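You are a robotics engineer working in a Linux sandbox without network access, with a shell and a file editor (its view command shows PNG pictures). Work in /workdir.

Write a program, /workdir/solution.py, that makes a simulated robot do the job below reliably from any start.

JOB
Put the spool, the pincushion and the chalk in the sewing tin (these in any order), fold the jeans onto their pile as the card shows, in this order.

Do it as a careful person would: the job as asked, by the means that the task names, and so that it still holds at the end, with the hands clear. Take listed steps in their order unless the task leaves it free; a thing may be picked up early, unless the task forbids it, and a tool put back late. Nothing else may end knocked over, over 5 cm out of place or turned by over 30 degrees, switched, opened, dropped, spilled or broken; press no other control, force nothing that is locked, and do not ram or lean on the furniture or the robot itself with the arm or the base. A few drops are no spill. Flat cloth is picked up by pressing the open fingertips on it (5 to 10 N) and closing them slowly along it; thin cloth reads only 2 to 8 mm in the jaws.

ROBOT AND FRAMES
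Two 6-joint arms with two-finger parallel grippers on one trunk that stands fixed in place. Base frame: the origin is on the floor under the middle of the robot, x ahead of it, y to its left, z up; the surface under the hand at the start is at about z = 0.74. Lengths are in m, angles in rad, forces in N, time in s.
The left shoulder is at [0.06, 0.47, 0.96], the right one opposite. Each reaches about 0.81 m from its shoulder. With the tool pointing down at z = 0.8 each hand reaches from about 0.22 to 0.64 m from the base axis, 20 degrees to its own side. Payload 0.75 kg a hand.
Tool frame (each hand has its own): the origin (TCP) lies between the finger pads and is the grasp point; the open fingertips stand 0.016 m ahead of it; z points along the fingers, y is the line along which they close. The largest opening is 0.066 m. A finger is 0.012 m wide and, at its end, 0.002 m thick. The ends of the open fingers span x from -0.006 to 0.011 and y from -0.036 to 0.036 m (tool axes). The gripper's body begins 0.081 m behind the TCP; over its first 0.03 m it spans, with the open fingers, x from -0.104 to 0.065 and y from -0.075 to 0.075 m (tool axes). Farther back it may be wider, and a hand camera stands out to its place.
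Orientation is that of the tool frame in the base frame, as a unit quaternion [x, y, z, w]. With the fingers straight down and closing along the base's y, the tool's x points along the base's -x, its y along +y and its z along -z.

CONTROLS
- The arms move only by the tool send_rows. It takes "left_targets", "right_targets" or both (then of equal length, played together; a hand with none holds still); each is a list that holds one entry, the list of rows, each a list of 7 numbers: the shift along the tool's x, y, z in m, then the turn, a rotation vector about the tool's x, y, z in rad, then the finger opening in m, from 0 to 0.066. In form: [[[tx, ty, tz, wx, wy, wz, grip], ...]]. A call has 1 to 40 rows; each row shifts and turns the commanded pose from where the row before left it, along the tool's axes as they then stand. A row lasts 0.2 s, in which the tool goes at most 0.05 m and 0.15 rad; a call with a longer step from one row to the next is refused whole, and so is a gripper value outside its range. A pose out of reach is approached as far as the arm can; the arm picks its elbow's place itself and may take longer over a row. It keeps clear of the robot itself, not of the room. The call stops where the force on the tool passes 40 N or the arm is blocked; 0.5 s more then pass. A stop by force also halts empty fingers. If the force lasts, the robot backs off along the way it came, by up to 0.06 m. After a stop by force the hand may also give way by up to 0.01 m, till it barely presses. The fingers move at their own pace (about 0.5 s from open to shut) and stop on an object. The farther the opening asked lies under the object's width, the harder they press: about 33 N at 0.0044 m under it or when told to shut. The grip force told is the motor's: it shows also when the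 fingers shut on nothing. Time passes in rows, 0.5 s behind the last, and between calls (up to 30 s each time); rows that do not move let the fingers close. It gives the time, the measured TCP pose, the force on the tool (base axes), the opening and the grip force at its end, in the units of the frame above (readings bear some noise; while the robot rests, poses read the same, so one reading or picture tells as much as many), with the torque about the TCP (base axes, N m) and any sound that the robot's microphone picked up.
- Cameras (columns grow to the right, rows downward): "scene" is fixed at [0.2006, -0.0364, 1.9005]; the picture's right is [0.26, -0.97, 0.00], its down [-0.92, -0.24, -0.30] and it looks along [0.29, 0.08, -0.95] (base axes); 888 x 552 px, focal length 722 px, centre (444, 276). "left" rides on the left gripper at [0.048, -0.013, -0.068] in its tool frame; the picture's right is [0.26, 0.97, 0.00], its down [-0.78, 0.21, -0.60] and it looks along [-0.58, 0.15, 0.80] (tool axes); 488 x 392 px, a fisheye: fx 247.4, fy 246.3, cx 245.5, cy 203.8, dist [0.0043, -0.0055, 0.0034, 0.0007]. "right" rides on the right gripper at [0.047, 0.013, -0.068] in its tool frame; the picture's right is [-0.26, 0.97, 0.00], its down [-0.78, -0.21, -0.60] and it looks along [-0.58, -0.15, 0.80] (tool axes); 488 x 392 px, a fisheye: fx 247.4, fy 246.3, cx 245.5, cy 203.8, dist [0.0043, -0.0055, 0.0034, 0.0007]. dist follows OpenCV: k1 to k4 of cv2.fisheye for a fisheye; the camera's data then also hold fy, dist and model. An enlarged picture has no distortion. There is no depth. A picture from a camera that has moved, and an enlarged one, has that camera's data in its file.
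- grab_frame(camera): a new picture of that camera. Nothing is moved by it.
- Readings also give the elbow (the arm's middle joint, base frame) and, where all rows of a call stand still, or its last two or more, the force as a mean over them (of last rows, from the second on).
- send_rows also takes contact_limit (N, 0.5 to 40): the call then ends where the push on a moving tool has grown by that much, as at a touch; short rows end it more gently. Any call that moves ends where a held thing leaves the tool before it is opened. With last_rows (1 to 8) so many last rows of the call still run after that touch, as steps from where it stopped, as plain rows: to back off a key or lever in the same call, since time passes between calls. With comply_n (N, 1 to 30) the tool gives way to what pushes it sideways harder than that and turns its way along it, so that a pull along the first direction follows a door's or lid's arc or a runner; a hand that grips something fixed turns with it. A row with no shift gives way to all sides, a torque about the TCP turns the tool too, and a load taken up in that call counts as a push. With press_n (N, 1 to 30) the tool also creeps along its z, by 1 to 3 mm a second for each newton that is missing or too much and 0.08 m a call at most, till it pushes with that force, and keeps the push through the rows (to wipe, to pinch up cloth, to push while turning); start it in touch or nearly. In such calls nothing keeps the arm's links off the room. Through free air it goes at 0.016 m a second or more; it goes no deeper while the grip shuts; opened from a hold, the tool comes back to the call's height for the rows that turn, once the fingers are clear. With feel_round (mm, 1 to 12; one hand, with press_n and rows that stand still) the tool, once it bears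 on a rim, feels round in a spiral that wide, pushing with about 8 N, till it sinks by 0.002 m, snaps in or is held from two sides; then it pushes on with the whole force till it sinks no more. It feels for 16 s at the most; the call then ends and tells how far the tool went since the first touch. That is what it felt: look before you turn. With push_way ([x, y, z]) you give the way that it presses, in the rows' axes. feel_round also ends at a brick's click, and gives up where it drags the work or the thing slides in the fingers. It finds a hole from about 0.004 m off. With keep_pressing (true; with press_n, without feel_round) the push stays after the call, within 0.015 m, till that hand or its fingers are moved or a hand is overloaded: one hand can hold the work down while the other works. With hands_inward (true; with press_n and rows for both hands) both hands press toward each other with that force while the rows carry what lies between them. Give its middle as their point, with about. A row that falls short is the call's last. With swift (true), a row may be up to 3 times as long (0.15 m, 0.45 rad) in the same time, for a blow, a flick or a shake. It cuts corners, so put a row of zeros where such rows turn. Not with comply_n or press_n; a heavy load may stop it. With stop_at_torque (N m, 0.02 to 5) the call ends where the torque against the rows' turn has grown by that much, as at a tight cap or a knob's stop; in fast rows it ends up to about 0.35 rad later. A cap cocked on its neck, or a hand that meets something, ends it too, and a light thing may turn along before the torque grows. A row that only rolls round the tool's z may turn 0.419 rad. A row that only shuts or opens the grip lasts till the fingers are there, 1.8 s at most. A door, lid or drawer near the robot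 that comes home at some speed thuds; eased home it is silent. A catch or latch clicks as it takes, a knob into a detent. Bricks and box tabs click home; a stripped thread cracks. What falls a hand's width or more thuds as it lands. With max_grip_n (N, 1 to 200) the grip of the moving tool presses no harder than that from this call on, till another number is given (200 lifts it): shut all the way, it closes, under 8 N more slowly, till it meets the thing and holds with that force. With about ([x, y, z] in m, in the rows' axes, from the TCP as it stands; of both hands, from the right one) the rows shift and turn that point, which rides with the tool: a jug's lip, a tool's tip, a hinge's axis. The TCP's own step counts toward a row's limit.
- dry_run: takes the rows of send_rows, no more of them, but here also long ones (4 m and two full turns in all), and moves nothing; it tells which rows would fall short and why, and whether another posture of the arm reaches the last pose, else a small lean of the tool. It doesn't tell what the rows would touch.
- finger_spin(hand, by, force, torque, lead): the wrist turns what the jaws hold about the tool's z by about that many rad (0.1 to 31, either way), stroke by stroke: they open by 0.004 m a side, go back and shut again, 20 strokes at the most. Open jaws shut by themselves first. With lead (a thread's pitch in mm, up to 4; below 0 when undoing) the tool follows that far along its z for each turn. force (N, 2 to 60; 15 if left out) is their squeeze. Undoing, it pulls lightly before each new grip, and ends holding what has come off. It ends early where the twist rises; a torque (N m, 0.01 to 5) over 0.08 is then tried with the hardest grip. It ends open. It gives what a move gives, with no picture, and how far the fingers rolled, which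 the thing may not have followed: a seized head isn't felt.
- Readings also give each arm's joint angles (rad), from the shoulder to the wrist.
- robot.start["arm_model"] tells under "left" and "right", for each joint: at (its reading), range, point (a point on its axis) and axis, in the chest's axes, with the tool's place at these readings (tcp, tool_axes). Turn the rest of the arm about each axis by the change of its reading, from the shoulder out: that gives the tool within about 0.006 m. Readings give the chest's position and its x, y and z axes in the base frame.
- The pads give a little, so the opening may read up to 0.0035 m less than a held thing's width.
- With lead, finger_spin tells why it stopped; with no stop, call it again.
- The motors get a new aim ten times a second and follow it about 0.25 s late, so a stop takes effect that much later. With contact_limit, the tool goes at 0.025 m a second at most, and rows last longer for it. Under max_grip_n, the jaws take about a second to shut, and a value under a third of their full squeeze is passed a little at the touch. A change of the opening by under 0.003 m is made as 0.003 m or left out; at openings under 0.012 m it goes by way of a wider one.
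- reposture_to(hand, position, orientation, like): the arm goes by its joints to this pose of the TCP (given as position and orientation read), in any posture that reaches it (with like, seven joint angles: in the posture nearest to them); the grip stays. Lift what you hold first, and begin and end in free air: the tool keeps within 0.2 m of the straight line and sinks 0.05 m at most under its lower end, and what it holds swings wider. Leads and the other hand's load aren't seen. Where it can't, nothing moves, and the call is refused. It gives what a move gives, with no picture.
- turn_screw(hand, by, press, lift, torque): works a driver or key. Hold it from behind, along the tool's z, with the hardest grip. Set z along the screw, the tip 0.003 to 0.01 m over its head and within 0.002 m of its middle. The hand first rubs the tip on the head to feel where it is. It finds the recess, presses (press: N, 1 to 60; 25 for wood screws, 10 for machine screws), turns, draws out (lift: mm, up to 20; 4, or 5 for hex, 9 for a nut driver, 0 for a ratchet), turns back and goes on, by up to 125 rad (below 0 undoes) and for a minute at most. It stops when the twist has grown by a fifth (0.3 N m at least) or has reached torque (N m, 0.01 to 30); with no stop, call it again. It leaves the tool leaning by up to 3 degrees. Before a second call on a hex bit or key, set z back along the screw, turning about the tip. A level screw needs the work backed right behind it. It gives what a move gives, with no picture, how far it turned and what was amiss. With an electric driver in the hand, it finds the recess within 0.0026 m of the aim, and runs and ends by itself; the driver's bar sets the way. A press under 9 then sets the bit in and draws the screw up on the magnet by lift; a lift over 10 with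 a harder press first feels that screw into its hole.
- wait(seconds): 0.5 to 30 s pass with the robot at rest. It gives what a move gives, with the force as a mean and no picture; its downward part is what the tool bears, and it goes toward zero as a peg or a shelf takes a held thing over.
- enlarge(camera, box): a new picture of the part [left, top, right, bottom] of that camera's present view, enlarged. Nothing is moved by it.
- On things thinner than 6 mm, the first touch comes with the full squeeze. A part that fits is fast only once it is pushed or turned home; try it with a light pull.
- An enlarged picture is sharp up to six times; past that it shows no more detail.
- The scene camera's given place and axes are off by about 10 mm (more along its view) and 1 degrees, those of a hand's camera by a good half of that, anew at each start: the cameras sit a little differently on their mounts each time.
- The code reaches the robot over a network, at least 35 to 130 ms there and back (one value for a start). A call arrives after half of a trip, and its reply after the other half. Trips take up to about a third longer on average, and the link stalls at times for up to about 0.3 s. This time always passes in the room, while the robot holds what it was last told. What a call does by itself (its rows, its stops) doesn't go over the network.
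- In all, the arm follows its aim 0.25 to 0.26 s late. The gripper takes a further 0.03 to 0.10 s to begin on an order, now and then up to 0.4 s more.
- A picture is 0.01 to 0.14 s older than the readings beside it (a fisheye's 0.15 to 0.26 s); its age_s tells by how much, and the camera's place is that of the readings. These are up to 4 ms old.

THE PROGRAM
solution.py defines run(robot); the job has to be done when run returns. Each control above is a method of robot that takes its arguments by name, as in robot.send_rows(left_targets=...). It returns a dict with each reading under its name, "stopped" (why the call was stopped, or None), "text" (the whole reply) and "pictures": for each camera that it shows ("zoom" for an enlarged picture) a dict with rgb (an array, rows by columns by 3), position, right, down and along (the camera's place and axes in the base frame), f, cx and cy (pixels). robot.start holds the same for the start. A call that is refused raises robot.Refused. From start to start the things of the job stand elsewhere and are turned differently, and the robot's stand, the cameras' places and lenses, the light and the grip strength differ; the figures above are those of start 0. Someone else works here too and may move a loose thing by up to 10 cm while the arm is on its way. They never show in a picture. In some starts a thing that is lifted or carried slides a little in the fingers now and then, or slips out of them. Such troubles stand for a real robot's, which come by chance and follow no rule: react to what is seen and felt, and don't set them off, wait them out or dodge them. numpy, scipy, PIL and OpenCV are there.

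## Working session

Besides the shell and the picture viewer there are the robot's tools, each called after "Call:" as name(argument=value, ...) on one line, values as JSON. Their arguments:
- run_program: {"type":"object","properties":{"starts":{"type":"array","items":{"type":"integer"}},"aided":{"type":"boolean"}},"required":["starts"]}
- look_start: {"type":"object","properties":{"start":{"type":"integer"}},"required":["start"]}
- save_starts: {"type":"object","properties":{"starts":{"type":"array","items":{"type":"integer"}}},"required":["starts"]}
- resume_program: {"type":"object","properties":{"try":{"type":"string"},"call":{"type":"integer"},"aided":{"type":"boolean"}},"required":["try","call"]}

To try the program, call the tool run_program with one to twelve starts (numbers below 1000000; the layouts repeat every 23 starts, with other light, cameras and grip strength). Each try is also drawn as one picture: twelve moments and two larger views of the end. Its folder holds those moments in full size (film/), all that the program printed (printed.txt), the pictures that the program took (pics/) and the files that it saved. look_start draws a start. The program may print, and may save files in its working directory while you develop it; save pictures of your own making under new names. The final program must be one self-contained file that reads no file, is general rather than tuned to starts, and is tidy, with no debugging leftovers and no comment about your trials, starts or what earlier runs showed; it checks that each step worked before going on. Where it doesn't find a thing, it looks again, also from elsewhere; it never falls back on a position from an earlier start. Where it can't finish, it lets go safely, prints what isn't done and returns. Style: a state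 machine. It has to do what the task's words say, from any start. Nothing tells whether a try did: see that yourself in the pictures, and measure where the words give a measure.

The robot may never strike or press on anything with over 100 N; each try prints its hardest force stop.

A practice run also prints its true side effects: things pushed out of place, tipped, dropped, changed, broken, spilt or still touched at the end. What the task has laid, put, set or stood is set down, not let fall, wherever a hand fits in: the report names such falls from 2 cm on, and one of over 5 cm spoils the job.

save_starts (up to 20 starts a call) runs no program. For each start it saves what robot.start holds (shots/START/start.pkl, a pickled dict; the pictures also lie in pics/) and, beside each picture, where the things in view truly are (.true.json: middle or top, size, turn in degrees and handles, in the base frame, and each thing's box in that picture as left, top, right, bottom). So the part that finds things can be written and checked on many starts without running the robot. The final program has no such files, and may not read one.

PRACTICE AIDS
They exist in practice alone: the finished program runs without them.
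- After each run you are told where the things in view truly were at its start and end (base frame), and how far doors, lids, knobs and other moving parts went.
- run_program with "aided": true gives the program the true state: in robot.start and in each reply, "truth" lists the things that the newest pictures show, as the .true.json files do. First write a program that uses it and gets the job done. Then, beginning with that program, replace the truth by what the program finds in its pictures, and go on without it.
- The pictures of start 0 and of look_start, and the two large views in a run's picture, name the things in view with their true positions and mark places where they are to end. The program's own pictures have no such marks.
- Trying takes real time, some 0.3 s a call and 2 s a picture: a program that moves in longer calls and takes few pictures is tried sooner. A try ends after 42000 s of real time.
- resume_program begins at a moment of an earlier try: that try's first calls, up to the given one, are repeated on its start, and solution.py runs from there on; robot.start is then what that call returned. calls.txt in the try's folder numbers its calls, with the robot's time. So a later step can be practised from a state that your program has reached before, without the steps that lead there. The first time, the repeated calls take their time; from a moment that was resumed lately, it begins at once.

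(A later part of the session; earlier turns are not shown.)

```bash
cd /workdir && cat dev/p1_base.py
```

```text
"""Stow the sewing things in their tin, then fold the jeans onto their pile.

The job runs as a state machine (see Job). The arms first calibrate themselves on the outline of
the spread jeans; from then on all places are in the frame that this calibration gives, in metres.
"""
import cv2
import numpy as np
from scipy import ndimage
from scipy.optimize import least_squares
from scipy.spatial.transform import Rotation

# ---------------------------------------------------------------- the robot and the things

SIDES = ("left", "right")
OUTWARD = {"left": 1.0, "right": -1.0}
TABLE = 0.74
OPEN = 0.066
TIP = np.array([0.0025, 0.0, 0.016])         # middle between the fingertips, in the tool frame
TIP_CORNERS = np.array([[0.008, -0.0338, 0.016], [0.008, 0.0338, 0.016]])
UPPER_ARM, FOREARM, HAND = np.array([0.06, 0.0, 0.3]), 0.3, 0.1997
UP = np.array([0.0, 0.0, 1.0])

# One half of the spread jeans: u across from the centre line, v along from the hems.
HALF = np.array([
    (0.0, 0.4765), (0.0105, 0.4695), (0.0185, 0.4565), (0.023, 0.4315), (0.0315, 0.3855),
    (0.039, 0.3435), (0.0485, 0.29), (0.0575, 0.224), (0.0665, 0.15), (0.0745, 0.085),
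    (0.0825, 0.0), (0.188, 0.0), (0.187, 0.05), (0.1835, 0.115), (0.1795, 0.2), (0.178, 0.255),
    (0.1795, 0.32), (0.182, 0.37), (0.1825, 0.4565), (0.1785, 0.4665), (0.1685, 0.48),
    (0.1685, 0.4955), (0.1585, 0.5395), (0.152, 0.5595), (0.138, 0.5935), (0.127, 0.614),
    (0.125, 0.6255), (0.1255, 0.644), (0.0, 0.644)])
SPREAD = np.vstack([HALF, HALF[-2:0:-1] * [-1, 1]])
LENGTH = 0.644
CLOTH_MIDDLE, CLOTH_EDGE_RADIUS = TABLE + 0.0045, 0.0035


class Failed(Exception):
    """A step that did not work and cannot be made good."""


# ---------------------------------------------------------------- geometry

def turn(vector):
    return cv2.Rodrigues(np.asarray(vector, float))[0]


def turn_between(a, b):
    """The rotation vector, in the axes of a, that takes a to b."""
    return Rotation.from_matrix(a.T @ b).as_rotvec()


def about_y(angle):
    c, s = np.cos(angle), np.sin(angle)
    return np.array([[c, 0, s], [0, 1, 0], [-s, 0, c]])


def about_z(angle):
    c, s = np.cos(angle), np.sin(angle)
    return np.array([[c, -s, 0], [s, c, 0], [0, 0, 1]])


def unit(vector):
    return vector / (np.linalg.norm(vector, axis=-1, keepdims=True) + 1e-12)


def heading(vector):
    return float(np.degrees(np.arctan2(vector[1], vector[0])))


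def direction(degrees):
    return np.array([np.cos(np.radians(degrees)), np.sin(np.radians(degrees))])


def wrap(degrees, period=360.0):
    return (degrees + period / 2) % period - period / 2


def at_height(xy, z):
    xy = np.asarray(xy, float)[..., :2]
    return np.concatenate([xy, np.full_like(xy[..., :1], z)], -1)


def leaning(lean, toward):
    x, y = direction(toward)
    return turn(np.radians(lean) * np.array([y, -x, 0.0]))


def pointing_down(yaw=0.0, lean=0.0, toward=0.0):
    """Tool axes with the camera looking along `yaw` and the fingers leaning along `toward`."""
    return leaning(lean, toward) @ about_z(np.radians(yaw)) @ np.diag([-1.0, 1.0, -1.0])


class Frame:
    """Flat coordinates on the table: an origin and the heading of the first axis."""

    def __init__(self, origin, yaw):
        self.origin, self.yaw = np.array(origin[:2], float), float(yaw)
        self.axes = about_z(np.radians(yaw))[:2, :2]

    def out(self, local):
        return np.asarray(local, float) @ self.axes.T + self.origin

    def into(self, world):
        return (np.asarray(world, float)[..., :2] - self.origin) @ self.axes


def nearest_on_outline(outline, points, normals):
    """Foot, outward normal and distance of the nearest side that faces the same way as each point."""
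    sides = np.roll(outline, -1, 0) - outline
    facing = unit(sides[:, ::-1] * [1, -1])
    share = np.clip(((points[:, None] - outline) * sides).sum(-1) / (sides ** 2).sum(1), 0, 1)
    feet = outline + share[..., None] * sides
    distance = np.linalg.norm(points[:, None] - feet, axis=-1) + (normals @ facing.T < 0.6)
    side, index = distance.argmin(1), np.arange(len(points))
    return feet[index, side], facing[side], distance[index, side]


# ---------------------------------------------------------------- pictures

class View:
    """A picture with its lens and its place."""

    def __init__(self, picture):
        self.rgb = np.asarray(picture["rgb"])
        self.place = np.array(picture["position"], float)
        u, _, vt = np.linalg.svd(np.array([picture[k] for k in ("right", "down", "along")], float).T)
        self.axes = u @ vt
        self.focal = np.array([picture["f"], picture.get("fy", picture["f"])], float)
        self.centre = np.array([picture["cx"], picture["cy"]], float) - 0.5
        self.fisheye = picture["dist"] if picture.get("model") == "fisheye" else None
        self.smooth = cv2.GaussianBlur(self.rgb.astype(np.float32), (0, 0), 0.8)
        red, _, blue = np.moveaxis(self.smooth, -1, 0)
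        self.blueness = (blue - red) / (blue + red + 30)
        self.light = self.smooth.mean(-1)
        self.clear = np.ones(self.light.shape, bool)
        self.joints = None

    def _stretch(self, angle):
        return 1 + sum(k * angle ** (2 * i + 2) for i, k in enumerate(self.fisheye))

    def rays(self, pixels):
        """Unit rays in the camera's own axes."""
        flat = (np.asarray(pixels, float) - self.centre) / self.focal
        if self.fisheye is None:
            return unit(np.concatenate([flat, np.ones_like(flat[..., :1])], -1))
        radius = angle = np.linalg.norm(flat, axis=-1, keepdims=True) + 1e-12
        for _ in range(3):
            angle = radius / self._stretch(angle)
        return np.concatenate([flat / radius * np.sin(angle), np.cos(angle)], -1)

    def pixels(self, rays):
        if self.fisheye is None:
            return rays[..., :2] / np.maximum(rays[..., 2:], 1e-3) * self.focal + self.centre
        radius = np.linalg.norm(rays[..., :2], axis=-1, keepdims=True) + 1e-12
        angle = np.minimum(np.arctan2(radius, rays[..., 2:]), 1.6)
        return rays[..., :2] / radius * angle * self._stretch(angle) * self.focal + self.centre

    def project(self, points):
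        return self.pixels((np.asarray(points, float) - self.place) @ self.axes)

    def onto(self, pixels, z):
        """Where the pixels' rays meet the level z."""
        return meet_level(self.place, self.rays(pixels) @ self.axes.T, z)

    def sample(self, image, pixels, outside=0.0):
        where = [pixels[..., 1], pixels[..., 0]]
        return ndimage.map_coordinates(np.asarray(image, np.float32), where, order=1, cval=outside)

    def cloth_edges(self, count=260):
        """Pixels where denim meets the bare table, and the way out of the denim at each."""
        contours = cv2.findContours((self.blueness > 0).astype(np.uint8), cv2.RETR_LIST,
                                    cv2.CHAIN_APPROX_NONE)[0]
        pixels = np.concatenate([np.zeros((0, 2))] + [c[::2, 0] for c in contours if len(c) > 40])
        slope_y, slope_x = np.gradient(cv2.GaussianBlur(self.blueness, (0, 0), 1.5))
        normals = -unit(np.stack([self.sample(slope_x, pixels), self.sample(slope_y, pixels)], -1))
        across = pixels[:, None] + np.arange(-5, 5.1, 0.5)[:, None] * normals[:, None]
        profile = self.sample(self.blueness, across)
        inner, outer = profile[:, :3].mean(1), profile[:, -3:].mean(1)
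        good = (inner > 0.04) & (outer < -0.04) & (inner - outer > 0.12)
        good &= self.sample(self.light * self.clear, across).min(1, initial=255) > 35
        share = np.clip((profile - outer[:, None]) / (inner - outer + 1e-6)[:, None], 0, 1)
        pixels = pixels + (share.sum(1) * 0.5 - 5.25)[:, None] * normals
        keep = np.flatnonzero(good)[::max(1, round(good.sum() / count))]
        return pixels[keep], normals[keep]


def meet_level(place, rays, z):
    return place[:2] + rays[..., :2] * (z - place[2]) / np.minimum(rays[..., 2:], -1e-3)


class Edges:
    """The denim's edges in one view, kept as rays so that the view's place can be refined."""

    def __init__(self, view, count=260):
        pixels, normals = view.cloth_edges(count)
        self.view = view
        self.rays = view.rays(pixels)
        self.beside = view.rays(pixels + 2 * normals[:, ::-1] * [1, -1])

    def on_level(self, place, axes, z):
        """Points, outward normals, the outline's bulge seen at this slant, and the error expected."""
        rays = self.rays @ axes.T
        points = meet_level(place, rays, z)
        normals = unit(meet_level(place, self.beside @ axes.T, z) - points)[:, ::-1] * [1, -1]
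        steep = np.maximum(-rays[:, 2], 0.05)
        slant = np.abs((normals * rays[:, :2]).sum(1)) / steep
        bulge = CLOTH_EDGE_RADIUS * (np.hypot(1, slant) - 1)
        pixel = (place[2] - z) / steep / self.view.focal[0]
        error = 0.0005 + 0.7 * pixel * np.hypot(1, slant) + 0.001 * slant + (steep < 0.33)
        return points - normals * bulge[:, None], normals, error


# ---------------------------------------------------------------- an arm and its calibration

class Arm:
    """Kinematics of one arm: as its motors read it, and as it truly stands."""

    # joint offsets, base shift, base tilt, tool shift, camera shift, camera turn
    SPREAD_OF_ERRORS = np.repeat([0.025, 0.003, 0.005, 0.003, 0.0055, 0.009], [6, 3, 2, 3, 3, 3])

    def __init__(self, side, start):
        self.side = side
        self.shoulder = np.array([0.06, 0.47 * OUTWARD[side], 0.96])
        self.errors = np.zeros(len(self.SPREAD_OF_ERRORS))
        self.grip = OPEN
        self.fingers = None
        place, axes = self.forward(self.joints(start))
        view = View(start["pictures"][side])
        self.mount = axes.T @ (view.place - place), axes.T @ view.axes

    def joints(self, reply):
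        mirror = -OUTWARD[self.side]
        return np.array(reply[self.side + "_joint angles"])[[0, 1, 3, 4, 5, 6]] * [mirror, 1, 1, mirror, 1, mirror]

    def forward(self, joints):
        axes = about_z(joints[0]) @ about_y(joints[1])
        place = self.shoulder + axes @ UPPER_ARM
        axes = axes @ about_y(joints[2])
        place = place + FOREARM * axes[:, 2]
        axes = axes @ about_z(joints[3]) @ about_y(joints[4]) @ about_z(joints[5])
        return place + HAND * axes[:, 2], axes

    def inverse(self, place, axes):
        wrist = place - HAND * axes[:, 2] - self.shoulder
        upper, crook = np.linalg.norm(UPPER_ARM), np.arctan2(UPPER_ARM[0], UPPER_ARM[2])
        bend = np.arccos(np.clip((wrist @ wrist - upper ** 2 - FOREARM ** 2) / (2 * upper * FOREARM), -1, 1))
        swing = np.arctan2(wrist[1], wrist[0])
        raise_ = (np.arctan2(np.hypot(*wrist[:2]), wrist[2]) - crook
                  - np.arctan2(FOREARM * np.sin(bend), upper + FOREARM * np.cos(bend)))
        rest = (about_z(swing) @ about_y(raise_ + bend + crook)).T @ axes
        return np.array([swing, raise_, bend + crook, np.arctan2(rest[1, 2], rest[0, 2]),
                         np.arccos(np.clip(rest[2, 2], -1, 1)), np.arctan2(rest[2, 1], -rest[2, 0])])

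    def _base(self, errors):
        return turn([errors[9], errors[10], 0.0])

    def tool(self, joints, errors=None):
        """The true pose of the TCP at these readings."""
        errors = self.errors if errors is None else errors
        place, axes = self.forward(joints + errors[:6])
        base = self._base(errors)
        return self.shoulder + errors[6:9] + base @ (place + axes @ errors[11:14] - self.shoulder), base @ axes

    def camera_on_tool(self, errors):
        return self.mount[0] + errors[14:17], turn(errors[17:20]) @ self.mount[1]

    def camera(self, joints, errors=None):
        errors = self.errors if errors is None else errors
        place, axes = self.tool(joints, errors)
        shift, turned = self.camera_on_tool(errors)
        return place + axes @ shift, axes @ turned

    def readings_for(self, tip, axes):
        """The joint readings at which the fingertips truly have this pose."""
        base = self._base(self.errors)
        place = self.shoulder + base.T @ (tip - axes @ (TIP + self.errors[11:14]) - self.shoulder - self.errors[6:9])
        return self.inverse(place, base.T @ axes) - self.errors[:6]

    def reaches(self, tip, axes):
        joints = self.readings_for(tip, axes)
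        return joints[1] < 1.17 and joints[2] > 0.48 and joints[4] < 2.12

    def outward(self, point):
        return heading(np.asarray(point)[:2] - self.shoulder[:2])

    def within_reach(self, tip, axes, most=60):
        """These axes, leaned away from the shoulder by as little as the reach needs."""
        for lean in np.arange(0, most, 1.0):
            leaned = leaning(lean, self.outward(tip)) @ axes
            if self.reaches(tip, leaned):
                return leaned
        raise Failed(f"a place is out of the {self.side} arm's reach")

    def find_fingers(self, views):
        """Mask the open fingers, the dark parts common to all views; give their tips' corners."""
        light = np.median([view.light for view in views], 0)
        probe = views[0]
        seen = lambda point: probe.pixels((np.asarray(point) - self.mount[0]) @ self.mount[1])
        corners, levels = [], []
        for corner in TIP_CORNERS:
            aim, root = seen(corner), seen([0.005, corner[1] * 1.25, -0.012]).astype(int)
            way = unit(aim - seen([0.004, corner[1] * 1.15, 0.004]))
            left, top = aim.astype(int) - 50
            window = light[top:top + 100, left:left + 100]
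            dark = np.percentile(light[root[1] - 12:root[1] + 13, root[0] - 12:root[0] + 13], 60)
            levels.append((min(dark, np.percentile(window, 8) * 1.5 + 10) + np.percentile(window, 70)) / 2)
            labels = ndimage.label(window < levels[-1])[0]
            sizes = np.bincount(labels.ravel())[1:]
            if not len(sizes):
                raise Failed(f"the {self.side} camera does not show its fingers")
            points = np.argwhere(labels == sizes.argmax() + 1)[:, ::-1]
            reach = points @ way
            corners.append(points[reach > reach.max() - 0.8].mean(0) + [left, top])
        self.fingers = ndimage.binary_dilation(ndimage.binary_opening(light < min(levels), iterations=2), iterations=3)
        return probe.rays(np.array(corners))


def place_outline(outline, points, normals, centres, yaws):
    """Among the given poses, the frame in which the outline lies on most of the edge points."""
    cell, corner = 0.004, outline.min(0) - 0.06
    shape = np.ceil((outline.max(0) + 0.06 - corner) / cell).astype(int)
    grid = corner + cell * (np.indices(shape).reshape(2, -1).T + 0.5)
    fit = np.array([np.clip(1 - nearest_on_outline(outline, grid, np.tile(direction(45 * k), (len(grid), 1)))[2] / 0.03, 0, 1)
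                    for k in range(8)]).reshape(8, *shape)
    middle = (outline.min(0) + outline.max(0)) / 2
    best = (-1.0, None)
    for yaw in yaws:
        axes = Frame((0, 0), yaw).axes
        local = normals @ axes
        sector = np.round(np.arctan2(local[:, 1], local[:, 0]) / (np.pi / 4)).astype(int) % 8
        cells = (((points - centres[:, None]) @ axes + middle - corner) / cell).astype(int)
        score = fit[sector, np.clip(cells[..., 0], 0, shape[0] - 1), np.clip(cells[..., 1], 0, shape[1] - 1)].sum(1)
        if score.max() > best[0]:
            best = score.max(), Frame(centres[score.argmax()] - axes @ middle, yaw)
    return best[1]


def solve(misfits, values, associate, gates):
    """Robust Gauss-Newton: `associate` pairs the edges anew within each gate, `misfits` weighs them."""
    for gate in gates:
        pairs = associate(values, gate)
        base, robust = misfits(values, pairs)
        slopes = np.array([(misfits(values + 1e-5 * step, pairs)[0] - base) / 1e-5 for step in np.eye(len(values))]).T
        change = np.zeros(len(values))
        for _ in range(4):
            weight = np.where(robust, (1 + ((base + slopes @ change) / (gate * 150)) ** 2) ** -0.5, 1.0)
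            change = -np.linalg.lstsq(slopes * weight[:, None], base * weight, rcond=None)[0]
        values = values + change
    return values, associate(values, gates[-1])


def pair_edges(edges, place, axes, jeans, gate):
    points, normals, error = edges.on_level(place, axes, CLOTH_MIDDLE)
    feet, facing, distance = nearest_on_outline(SPREAD, jeans.into(points), normals @ jeans.axes)
    near = (distance < gate + 2 * error) & (error < 0.01)
    bulge = points - meet_level(place, edges.rays @ axes.T, CLOTH_MIDDLE)
    return edges.rays[near], (feet - bulge @ jeans.axes)[near], facing[near], 2.5 * error[near]


def edge_misfits(pairs, place, axes, jeans):
    rays, feet, facing, error = pairs
    return ((jeans.into(meet_level(place, rays @ axes.T, CLOTH_MIDDLE)) - feet) * facing).sum(1) / error


GATES = (0.045, 0.035, 0.025, 0.018, 0.012, 0.008, 0.005, 0.004, 0.003)


def calibrate_arms(arms, views):
    """Fit both arms' errors and the jeans' frame to the views; give the frame and the share that fits."""
    corners = {arm.side: arm.find_fingers(views[arm.side]) for arm in arms}
    for arm in arms:
        for view in views[arm.side]:
            view.clear = ~arm.fingers
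    edges = [(k, Edges(view)) for k, arm in enumerate(arms) for view in views[arm.side]]
    seen = [e.on_level(*arms[k].camera(e.view.joints, 0 * arms[k].errors), CLOTH_MIDDLE) for k, e in edges]
    points, normals, error = (np.concatenate(part) for part in zip(*seen))
    sure = np.flatnonzero(error < 0.006)
    if len(sure) < 400:
        return None, 0.0
    sure = sure[::len(sure) // 400]
    centres = np.mgrid[0.28:0.62:0.012, -0.22:0.22:0.012].reshape(2, -1).T
    rough = place_outline(SPREAD, points[sure], normals[sure], centres, np.arange(-30, 31, 3))
    spread = Arm.SPREAD_OF_ERRORS

    def unpack(values):
        return values[:-3].reshape(2, -1), Frame(values[-3:-1], np.degrees(values[-1]))

    def associate(values, gate):
        errors, jeans = unpack(values)
        return [pair_edges(e, *arms[k].camera(e.view.joints, errors[k]), jeans, gate) for k, e in edges]

    def misfits(values, pairs):
        errors, jeans = unpack(values)
        parts = [edge_misfits(p, *arms[k].camera(e.view.joints, errors[k]), jeans) for (k, e), p in zip(edges, pairs)]
        loose = sum(map(len, parts))
        for arm, error in zip(arms, errors):
            shift, axes = arm.camera_on_tool(error)
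            parts += [(unit((TIP_CORNERS - shift) @ axes) - corners[arm.side]).ravel() / 0.004, error / spread]
        parts = np.concatenate(parts)
        return parts, np.arange(len(parts)) < loose

    values = np.r_[np.zeros(2 * len(spread)), rough.origin, np.radians(rough.yaw)]
    values, pairs = solve(misfits, values, associate, GATES)
    errors, jeans = unpack(values)
    shares = []
    for k, arm in enumerate(arms):
        arm.errors = errors[k]
        for view in views[arm.side]:
            view.place, view.axes = arm.camera(view.joints)
        own = [(e, p) for (j, e), p in zip(edges, pairs) if j == k]
        shares.append(sum(len(p[0]) for _, p in own) / max(1, sum(len(e.rays) for e, _ in own)))
    return jeans, min(shares)


def calibrate_scene(view, jeans):
    """The fixed camera's true place and axes, or None if it sees too little of the jeans."""
    edges = Edges(view, 700)
    pose = lambda values: (view.place + values[:3], turn(values[3:]) @ view.axes)

    def misfits(values, pairs):
        parts = np.r_[edge_misfits(pairs, *pose(values), jeans), values / np.repeat([0.012, 0.018], 3)]
        return parts, np.arange(len(parts)) < len(parts) - 6

    values, pairs = solve(misfits, np.zeros(6), lambda v, gate: pair_edges(edges, *pose(v), jeans, gate), GATES)
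    return pose(values) if len(pairs[0]) > 150 else None
```

```bash
cd /workdir && cat dev/p2_motion.py dev/dbg.py dev/e3.py build.py tmp/see.py
```

```text
# ---------------------------------------------------------------- moving and looking

class Body:
    """The robot, moved by the true poses of its fingertips: (tip, axes, opening) for each row."""

    def __init__(self, robot):
        self.robot, self.reply = robot, robot.start
        self.arms = {side: Arm(side, robot.start) for side in SIDES}
        self.scene_pose = None

    def pose(self, side):
        arm = self.arms[side]
        place, axes = arm.tool(arm.joints(self.reply))
        return place + axes @ TIP, axes

    def width(self, side):
        return self.reply[side + "_gripper_width"]

    def line(self, side, tip=None, axes=None, grip=None, step=0.04, rows=1, start=None):
        """A straight path of at least so many rows, leaned wherever the reach needs it."""
        arm = self.arms[side]
        tip_from, axes_from = self.pose(side) if start is None else start[:2]
        grip_from = arm.grip if start is None else start[2]
        tip = tip_from if tip is None else np.asarray(tip, float)
        grip = grip_from if grip is None else grip
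        twist = turn_between(axes_from, axes_from if axes is None else arm.within_reach(tip, axes))
        rows = int(np.ceil(max(rows, np.linalg.norm(tip - tip_from) / step, np.linalg.norm(twist) / 0.135)))
        path = []
        for share in np.arange(1, rows + 1) / rows:
            point = tip_from + share * (tip - tip_from)
            path.append((point, arm.within_reach(point, axes_from @ turn(share * twist)),
                         grip_from + share * (grip - grip_from)))
        return path

    @staticmethod
    def _commanded(arm, joints):
        """The pose that the motors have to be told for the arm to sag onto these readings."""
        forearm = np.sin(joints[1] + joints[2])
        return arm.forward(joints - [0, 0.011 * (np.sin(joints[1] + 0.2) + forearm), 0.006 * forearm, 0, 0, 0])

    def follow(self, paths, **options):
        """Play the hands' paths together; give the reason if the robot stopped short."""
        count = max(map(len, paths.values()))
        poses, rows = {}, {side: [] for side in paths}
        for side, path in paths.items():
            arm = self.arms[side]
            poses[side] = [(*self._commanded(arm, arm.joints(self.reply)), arm.grip)]
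            poses[side] += [(*self._commanded(arm, arm.readings_for(tip, axes)), grip) for tip, axes, grip in path]
            poses[side] += poses[side][-1:] * (count - len(path))
        for k in range(count):
            steps = {side: (p[k + 1][0] - p[k][0], turn_between(p[k][1], p[k + 1][1])) for side, p in poses.items()}
            parts = int(max(max(np.linalg.norm(s) / 0.049, np.linalg.norm(t) / 0.148) for s, t in steps.values())) + 1
            for side, (shift, twist) in steps.items():
                for part in range(parts):
                    axes = poses[side][k][1] @ turn(twist * part / parts)
                    grip = np.clip(poses[side][k + 1][2], 0.0, OPEN)
                    rows[side].append([float(x) for x in (*axes.T @ shift / parts, *twist / parts, grip)])
        for first in range(0, max(map(len, rows.values())), 40):
            batch = {side + "_targets": [r[first:first + 40]] for side, r in rows.items()}
            self.reply = self.robot.send_rows(**batch, **options)
            for side, r in rows.items():
                self.arms[side].grip = r[first:first + 40][-1][-1]
            if self.reply["stopped"]:
                return self.reply["stopped"]
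        return None

    def move(self, goals, step=0.04, **options):
        """Straight moves to {side: (tip, axes, opening)}; None keeps a part as it is."""
        return self.follow({side: self.line(side, *goal, step=step) for side, goal in goals.items()}, **options)

    def look(self, camera):
        view = View(self.robot.grab_frame(camera=camera)["pictures"][camera])
        if camera in self.arms:
            arm = self.arms[camera]
            view.joints = arm.joints(self.reply)
            view.place, view.axes = arm.camera(view.joints)
            if arm.fingers is not None:
                view.clear = ~arm.fingers
        elif self.scene_pose is not None:
            view.place, view.axes = self.scene_pose
        return view

    def look_from(self, goals):
        """Go to the poses, let the arms come to rest and take a picture with each hand."""
        paths = {side: self.line(side, tip, axes, OPEN, step=0.048) for side, (tip, axes) in goals.items()}
        self.follow({side: path + path[-1:] for side, path in paths.items()})
        return {side: self.look(side) for side in goals}


# Poses for calibrating, for the left hand (mirrored for the right): tip, yaw, lean, lean's heading.
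SURVEY = (
    ((0.36, 0.42, 0.99), -5, 0, 0),
    ((0.33, 0.30, 0.98), -45, 15, 150),
    ((0.50, 0.38, 0.91), -100, 5, 0),
    ((0.52, 0.22, 0.90), -135, 22, -20),
    ((0.42, 0.16, 0.88), -70, 25, 20),
    ((0.33, 0.16, 0.97), 0, 20, -110),
    ((0.31, 0.17, 0.86), 15, 8, -60),
    ((0.42, 0.15, 0.90), 75, 12, -60),
    ((0.36, 0.24, 0.97), 20, 10, 200),
)


def survey_pose(side, tip, yaw, lean, toward):
    sign = OUTWARD[side]
    return np.array(tip) * [1, sign, 1], pointing_down(sign * yaw, lean, sign * toward)


import pickle, time
np.set_printoptions(precision=4, suppress=True, linewidth=170)
LOG = open('log.txt', 'w'); PICS = []
def say(*a): print(*a, file=LOG, flush=True)
class Tap:
    def __init__(s, robot): s.robot = robot; s.start = robot.start; s.Refused = robot.Refused; s.truth = robot.start.get('truth', []); s.t0 = time.time()
    def __getattr__(s, name):
        def call(**kw):
            r = getattr(s.robot, name)(**kw)
            if 'truth' in r: s.truth = r['truth']
            if name == 'send_rows':
                extra = [k + ':' + str(v)[:140] for k, v in r.items() if 'short' in k or 'sound' in k]
                if r['stopped'] or extra: say('      !', str(r['stopped'])[:150], extra)
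            return r
        return call
def show(b, tag, sides=SIDES, J=None):
    for h in sides:
        p, R = b.pose(h); q = p if J is None else np.r_[J.into(p), p[2]]
        say(f"{tag:9s} t={b.reply['clock']:.1f}/{time.time()-b.robot.t0:.0f} {h[0]} {q} z={np.round(R[:,2],2)} F={b.reply[h+'_ft_force']} w={b.width(h)} g={b.reply[h+'_grip_force']}")
def truth(b, tag, J=None):
    for t in b.robot.truth:
        if t['name'] == 'blue jeans':
            c = np.array(t['own_corners'] + [t['neck'], t['centre']])
            if J is not None: c[:, :2] = J.into(c)
            c[:, 2] -= TABLE
            say(f'{tag:9s} JEANS', np.round(c * 1000).astype(int).tolist(), 'top', t['top_z'], 'open', t['lies_open'])
def keep(tag, v):
    PICS.append((tag, dict(rgb=v.rgb, place=v.place, axes=v.axes, focal=v.focal, centre=v.centre, fisheye=v.fisheye, clear=np.packbits(v.clear), joints=v.joints)))
    return v
def zoom(b, tag, point, size=0.25):
    v = View(b.robot.start['pictures']['scene']) if not hasattr(b, 'sv') else b.sv
    if b.scene_pose is not None: v.place, v.axes = b.scene_pose
    c = v.project(np.array(point, float)); r = size / np.linalg.norm(v.place - point) * v.focal[0]
    box = [int(np.clip(c[0] - r, 0, 850)), int(np.clip(c[1] - r * .62, 0, 520)), int(np.clip(c[0] + r, 30, 888)), int(np.clip(c[1] + r * .62, 30, 552))]
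    z = View(b.robot.enlarge(camera='scene', box=box)['pictures']['zoom']); z.place, z.axes = v.place, v.axes
    return keep(tag, z)
def dump(**extra): pickle.dump((PICS, extra), open('pics.pkl', 'wb'))
def variant(robot): return KEYS[tuple(np.round(robot.start['pictures']['scene']['position'], 2))]
def dev_calibrate(b):
    views = {h: [] for h in SIDES}
    b.move({h: (np.r_[b.pose(h)[0][:2], 0.99],) for h in SIDES})
    for pose in SURVEY:
        for h, v in b.look_from({h: survey_pose(h, *pose) for h in SIDES}).items(): views[h].append(v)
    J, share = calibrate_arms(list(b.arms.values()), views)
    b.scene_pose = calibrate_scene(View(b.robot.start['pictures']['scene']), J)
    for h in SIDES:
        for i, v in enumerate(views[h]): keep(f'cal{i}{h[0]}', v)
    say('calibrated', share, J.origin, J.yaw); truth(b, 'start', J)
    pickle.dump(({h: (a.errors, a.mount, a.fingers) for h, a in b.arms.items()}, J.origin, J.yaw, b.scene_pose), open('cal.pkl', 'wb'))
    return J, views
VAR=[('u',.066,.053,0,0),('u',.066,.053,1,35),('u',.045,.051,1,35),('u',.060,.066,1,35),('u',.05,.038,1,35),('v',.05,.014,0,35),
     ('u',.066,.053,0,35),('u',.066,.053,1,0),('u',.045,.051,1,0),('u',.060,.066,0,35),('u',.05,.038,1,0),('v',.05,.014,0,0)]
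def run(robot):
    b=Body(Tap(robot)); kind,w,inner,anchor,endtilt=VAR[variant(robot)]; say(VAR[variant(robot)])
    try:
        J,_=dev_calibrate(b)
        edge={'left':(0.128,0.618),'right':(0.188,0.02)}
        if kind=='v': edge={'left':(0.137,0.61),'right':(0.187,0.032)}
        c={h:np.array([e[0]-inner+(w/2 if kind=='u' else 0),e[1]]) for h,e in edge.items()}
        R={h:pointing_down(J.yaw+(-90*OUTWARD[h] if kind=='u' else 0)) for h in SIDES}
        W=lambda uv,z: at_height(J.out(uv),z)
        b.move({h:(W(c[h],0.785),R[h],w) for h in SIDES}); show(b,'hover',J=J)
        b.move({h:(W(c[h],0.752),R[h],w) for h in SIDES},step=0.012); show(b,'near',J=J); say('  aim',c)
        b.follow({h:b.line(h,rows=5) for h in SIDES},press_n=6); show(b,'press',J=J)
        for h in SIDES: keep('press'+h[0],b.look(h))
        sh=np.r_[J.axes[:,0]*-(w-0.008)/2*anchor,0]
        paths={h:b.line(h,b.pose(h)[0]+sh,grip=0.0,rows=8) for h in SIDES}
        b.follow({h:p+p[-1:] for h,p in paths.items()},press_n=6); show(b,'pinch',J=J)
        for h in SIDES: keep('pinch'+h[0],b.look(h))
        truth(b,'pinch',J)
        g={h:J.into(b.pose(h)[0]) for h in SIDES}; R={h:b.pose(h)[1] for h in SIDES}
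        mat={h:edge[h][0]-inner for h in SIDES}
        def arc(h,t):
            th=np.pi*t; r=g[h][0]+(mat[h]-g[h][0])*t
            P=W((r*np.cos(th),g[h][1]),0.748+0.014*t+0.9*r*np.sin(th)+0.012*min(1,4*t))
            return P,b.arms[h].within_reach(P,leaning(endtilt*t,J.yaw)@R[h]),0.0
        b.follow({h:[arc(h,t) for t in np.arange(1,9)/16] for h in SIDES}); show(b,'top',J=J)
        zoom(b,'top',W((0,0.32),0.76),0.42); truth(b,'top',J)
        b.follow({h:[arc(h,t) for t in np.arange(9,17)/16] for h in SIDES}); show(b,'down',J=J)
        b.move({h:(arc(h,1)[0]-[0,0,0.014],) for h in SIDES},step=0.01); show(b,'down2',J=J)
        for h in SIDES: keep('down'+h[0],b.look(h))
        zoom(b,'down',W((0,0.32),0.76),0.42); truth(b,'down',J)
        paths={}
        for h in SIDES:
            p,Rr=b.pose(h); paths[h]=b.line(h,p+np.r_[J.axes[:,0]*-0.02,0.004+0.02*np.sin(np.radians(endtilt))],grip=0.045,rows=4)
            paths[h]+=b.line(h,paths[h][-1][0]+np.r_[J.axes[:,0]*-0.015,0.05],rows=3,start=paths[h][-1])
        b.follow(paths); show(b,'open',J=J)
        vs=b.look_from({'left':(W((-0.10,0.72),0.97),pointing_down(-90,8,90)),'right':(W((-0.12,-0.05),0.97),pointing_down(90,8,-90))})
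        for h in SIDES: keep('end'+h[0],vs[h])
        zoom(b,'end',W((0,0.32),0.76),0.42); truth(b,'end',J)
    finally:
        dump(J=(J.origin,J.yaw))
"""usage: build.py exp.py start,start,...  (concatenates the dev parts into solution.py)"""
import sys, pickle, glob, numpy as np
keys={}
for i,n in enumerate(sys.argv[2].split(',')):
    s=pickle.load(open(f'shots/{n}/start.pkl','rb')); keys[tuple(float(x) for x in np.round(s['pictures']['scene']['position'],2))]=i
src=''.join(open(f).read() for f in sorted(glob.glob('dev/p[0-9]*.py')))+open('dev/dbg.py').read()+f'KEYS={keys}\n'+''.join(open('dev/'+f).read() for f in sys.argv[1].split('+'))
compile(src,'solution.py','exec'); open('solution.py','w').write(src)
"""see.py cols width run:tag[,tag..] ...   tag@z -> orthophoto in the jeans frame"""
import sys,pickle,glob
exec(open('/workdir/dev/p1_base.py').read())
from PIL import Image, ImageDraw
def load(run):
    P,extra=pickle.load(open(glob.glob(f'/workdir/runs/{run}*/pics.pkl' if '_' not in run else f'/workdir/runs/{run}/pics.pkl')[0],'rb')); out={}
    for tag,d in P:
        pic=dict(rgb=d['rgb'],position=d['place'],right=d['axes'][:,0],down=d['axes'][:,1],along=d['axes'][:,2],f=d['focal'][0],fy=d['focal'][1],cx=d['centre'][0]+.5,cy=d['centre'][1]+.5)
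        if d['fisheye'] is not None: pic.update(model='fisheye',dist=d['fisheye'])
        v=View(pic); v.clear=np.unpackbits(d['clear'])[:v.light.size].reshape(v.light.shape).astype(bool); v.joints=d['joints']
        k=tag;i=1
        while k in out: i+=1;k=f'{tag}#{i}'
        out[k]=v
    return out,extra
def ortho(v,J,z,box=(-0.23,0.05,-0.04,0.69),res=0.001):
    U,V=np.meshgrid(np.arange(box[1],box[0],-res),np.arange(box[3],box[2],-res),indexing='ij')
    u=v.project(at_height(J.out(np.stack([U,V],-1)),z)).astype(np.float32)
    return cv2.remap(v.rgb,u[...,0],u[...,1],cv2.INTER_CUBIC)
def tile(ims,cols,w,out='/workdir/tmp/t.png'):
    ims=[(n,Image.fromarray(i)) for n,i in ims]; ims=[(n,i.resize((w,int(i.height*w/i.width)),Image.LANCZOS)) for n,i in ims]
    rows=[ims[i:i+cols] for i in range(0,len(ims),cols)]; W=Image.new('RGB',(w*cols,sum(max(i.height for _,i in r) for r in rows))); y=0
    for r in rows:
        for j,(n,i) in enumerate(r): ImageDraw.Draw(i).text((3,3),n,fill=(255,0,0)); W.paste(i,(j*w,y))
        y+=max(i.height for _,i in r)
    W.save(out)
if __name__=='__main__':
    ims=[]
    for a in sys.argv[3:]:
        runs,tags=a.split(':'); num,starts=runs.split('/')
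        for s in starts.split(','):
            vs,extra=load(f'{num}_start{s}')
            for t in tags.split(','):
                k=t.split('@')[0]
                if k not in vs: ims.append((f'{s} {t} none',np.zeros((10,40,3),np.uint8))); continue
                ims.append((f'{s} {t}',ortho(vs[k],Frame(*extra['J']),float(t.split('@')[1])) if '@' in t else vs[k].rgb))
    tile(ims,int(sys.argv[1]),int(sys.argv[2]))
```

```bash
cd /workdir && cat runs/006_start5/log.txt; ls runs/006_start5 runs/006_start5/film; tail -30 runs/006_start5/calls.txt | cut -c1-200; python3 tmp/see.py 3 600 006/5:pinchl,pinchr,top,downl,downr,down,endl,endr,end
```

```text
('u', 0.05, 0.038, 1, 35)
calibrated 0.6921461570768584 [ 0.4443 -0.2771] 0.22339594712902403
start     JEANS [[-191, -2, 9], [184, -7, 9], [131, 638, 8], [-121, 641, 11], [3, 640, 2], [0, 315, 4]] top 0.759 open 1.0
hover     t=28.9/45 l [0.1186 0.6156 0.7972] z=[ 0.02 -0.01 -1.  ] F=[-9.0, 2.6, 0.6] w=0.0499 g=0.0
hover     t=28.9/45 r [0.1778 0.0214 0.7988] z=[ 0.03  0.01 -1.  ] F=[-11.1, -4.4, 0.9] w=0.0499 g=0.0
near      t=30.3/46 l [0.1192 0.6158 0.7565] z=[ 0.01 -0.   -1.  ] F=[0.4, -0.1, 2.6] w=0.0499 g=0.1
near      t=30.3/46 r [0.1741 0.0203 0.7511] z=[ 0.01  0.01 -1.  ] F=[-15.4, -5.6, 1.9] w=0.0499 g=0.0
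  aim {'left': array([0.115, 0.618]), 'right': array([0.175, 0.02 ])}
press     t=31.9/61 l [0.1188 0.6161 0.7416] z=[ 0.01 -0.   -1.  ] F=[-4.4, 1.6, 6.2] w=0.0499 g=0.0
press     t=31.9/61 r [0.1745 0.0206 0.7395] z=[ 0.01  0.01 -1.  ] F=[-5.6, -2.3, 5.8] w=0.0501 g=0.2
pinch     t=34.5/119 l [0.1071 0.6148 0.7414] z=[ 0.03 -0.01 -1.  ] F=[10.7, -3.1, 8.2] w=0.0076 g=16.2
pinch     t=34.5/119 r [0.1609 0.0213 0.739 ] z=[ 0.04  0.01 -1.  ] F=[6.5, 1.9, 8.1] w=0.0039 g=32.8
pinch     JEANS [[-195, 3, 9], [159, -3, 9], [117, 634, 10], [-107, 643, 11], [16, 640, 2], [5, 317, 4]] top 0.765 open 0.98
top       t=36.8/182 l [-0.0071  0.6137  0.8428] z=[ 0.28 -0.   -0.96] F=[7.4, -3.5, -2.1] w=0.0067 g=13.3
top       t=36.8/182 r [-0.0047  0.0244  0.8928] z=[ 0.29  0.   -0.96] F=[6.3, 5.9, -1.5] w=0.0039 g=32.8
top       JEANS [[-195, 3, 9], [-8, 3, 163], [0, 633, 114], [-110, 643, 11], [12, 641, 10], [-54, 317, 47]] top 0.918 open 0.67
down      t=39.2/242 l [-0.0873  0.6148  0.7799] z=[ 0.61 -0.01 -0.79] F=[1.1, -1.7, 2.7] w=0.0046 g=33.0
down      t=39.2/242 r [-0.1441  0.024   0.7936] z=[ 0.6   0.03 -0.8 ] F=[2.1, 0.9, 8.4] w=0.0039 g=33.2
down2     t=40.0/258 l [-0.0882  0.6143  0.7734] z=[ 0.61 -0.01 -0.79] F=[0.9, -1.2, 3.9] w=0.0046 g=32.6
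down2     t=40.0/258 r [-0.144   0.0242  0.7937] z=[ 0.6   0.03 -0.8 ] F=[2.5, 1.0, 8.4] w=0.0039 g=32.7
down      JEANS [[-195, 3, 9], [-150, 6, 64], [-87, 636, 44], [-109, 643, 9], [-13, 640, 24], [-105, 319, 12]] top 0.815 open 0.49
open      t=41.5/299 l [-0.0955  0.6157  0.7721] z=[ 0.61 -0.01 -0.8 ] F=[2.8, -3.1, -5.9] w=0.0113 g=0.0
open      t=41.5/299 r [-0.1438  0.0236  0.7944] z=[ 0.61  0.03 -0.79] F=[3.8, 0.8, 6.5] w=0.014 g=0.1
end       JEANS [[-195, 3, 9], [-137, 1, 22], [-123, 639, 34], [-110, 643, 8], [-11, 640, 24], [-107, 320, 9]] top 0.778 open 0.5
runs/006_start5:
cal.pkl
calls.txt
film
film.png
log.txt
pics
pics.pkl
printed.txt
solution.py

runs/006_start5/film:
00_0s.png
01_6s.png
02_6s.png
03_13s.png
04_20s.png
05_20s.png
06_29s.png
07_29s.png
08_34s.png
09_40s.png
10_40s.png
11_44s.png
19 16.3 s grab_frame
20 17.7 s send_rows
21 17.8 s grab_frame
22 17.9 s grab_frame
23 20.3 s send_rows
24 20.3 s grab_frame
25 20.4 s grab_frame
26 22.8 s send_rows
27 22.9 s grab_frame
28 23.0 s grab_frame
29 28.9 s send_rows
30 30.3 s send_rows
31 31.9 s send_rows
32 32.0 s grab_frame
33 32.0 s grab_frame
34 34.5 s send_rows
35 34.5 s grab_frame
36 34.6 s grab_frame
37 36.8 s send_rows
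38 36.9 s enlarge
39 39.2 s send_rows
40 40.0 s send_rows
41 40.0 s grab_frame
42 40.1 s grab_frame
43 40.2 s enlarge
44 41.5 s send_rows
45 44.1 s send_rows
46 44.2 s grab_frame
47 44.3 s grab_frame
48 44.4 s enlarge
```

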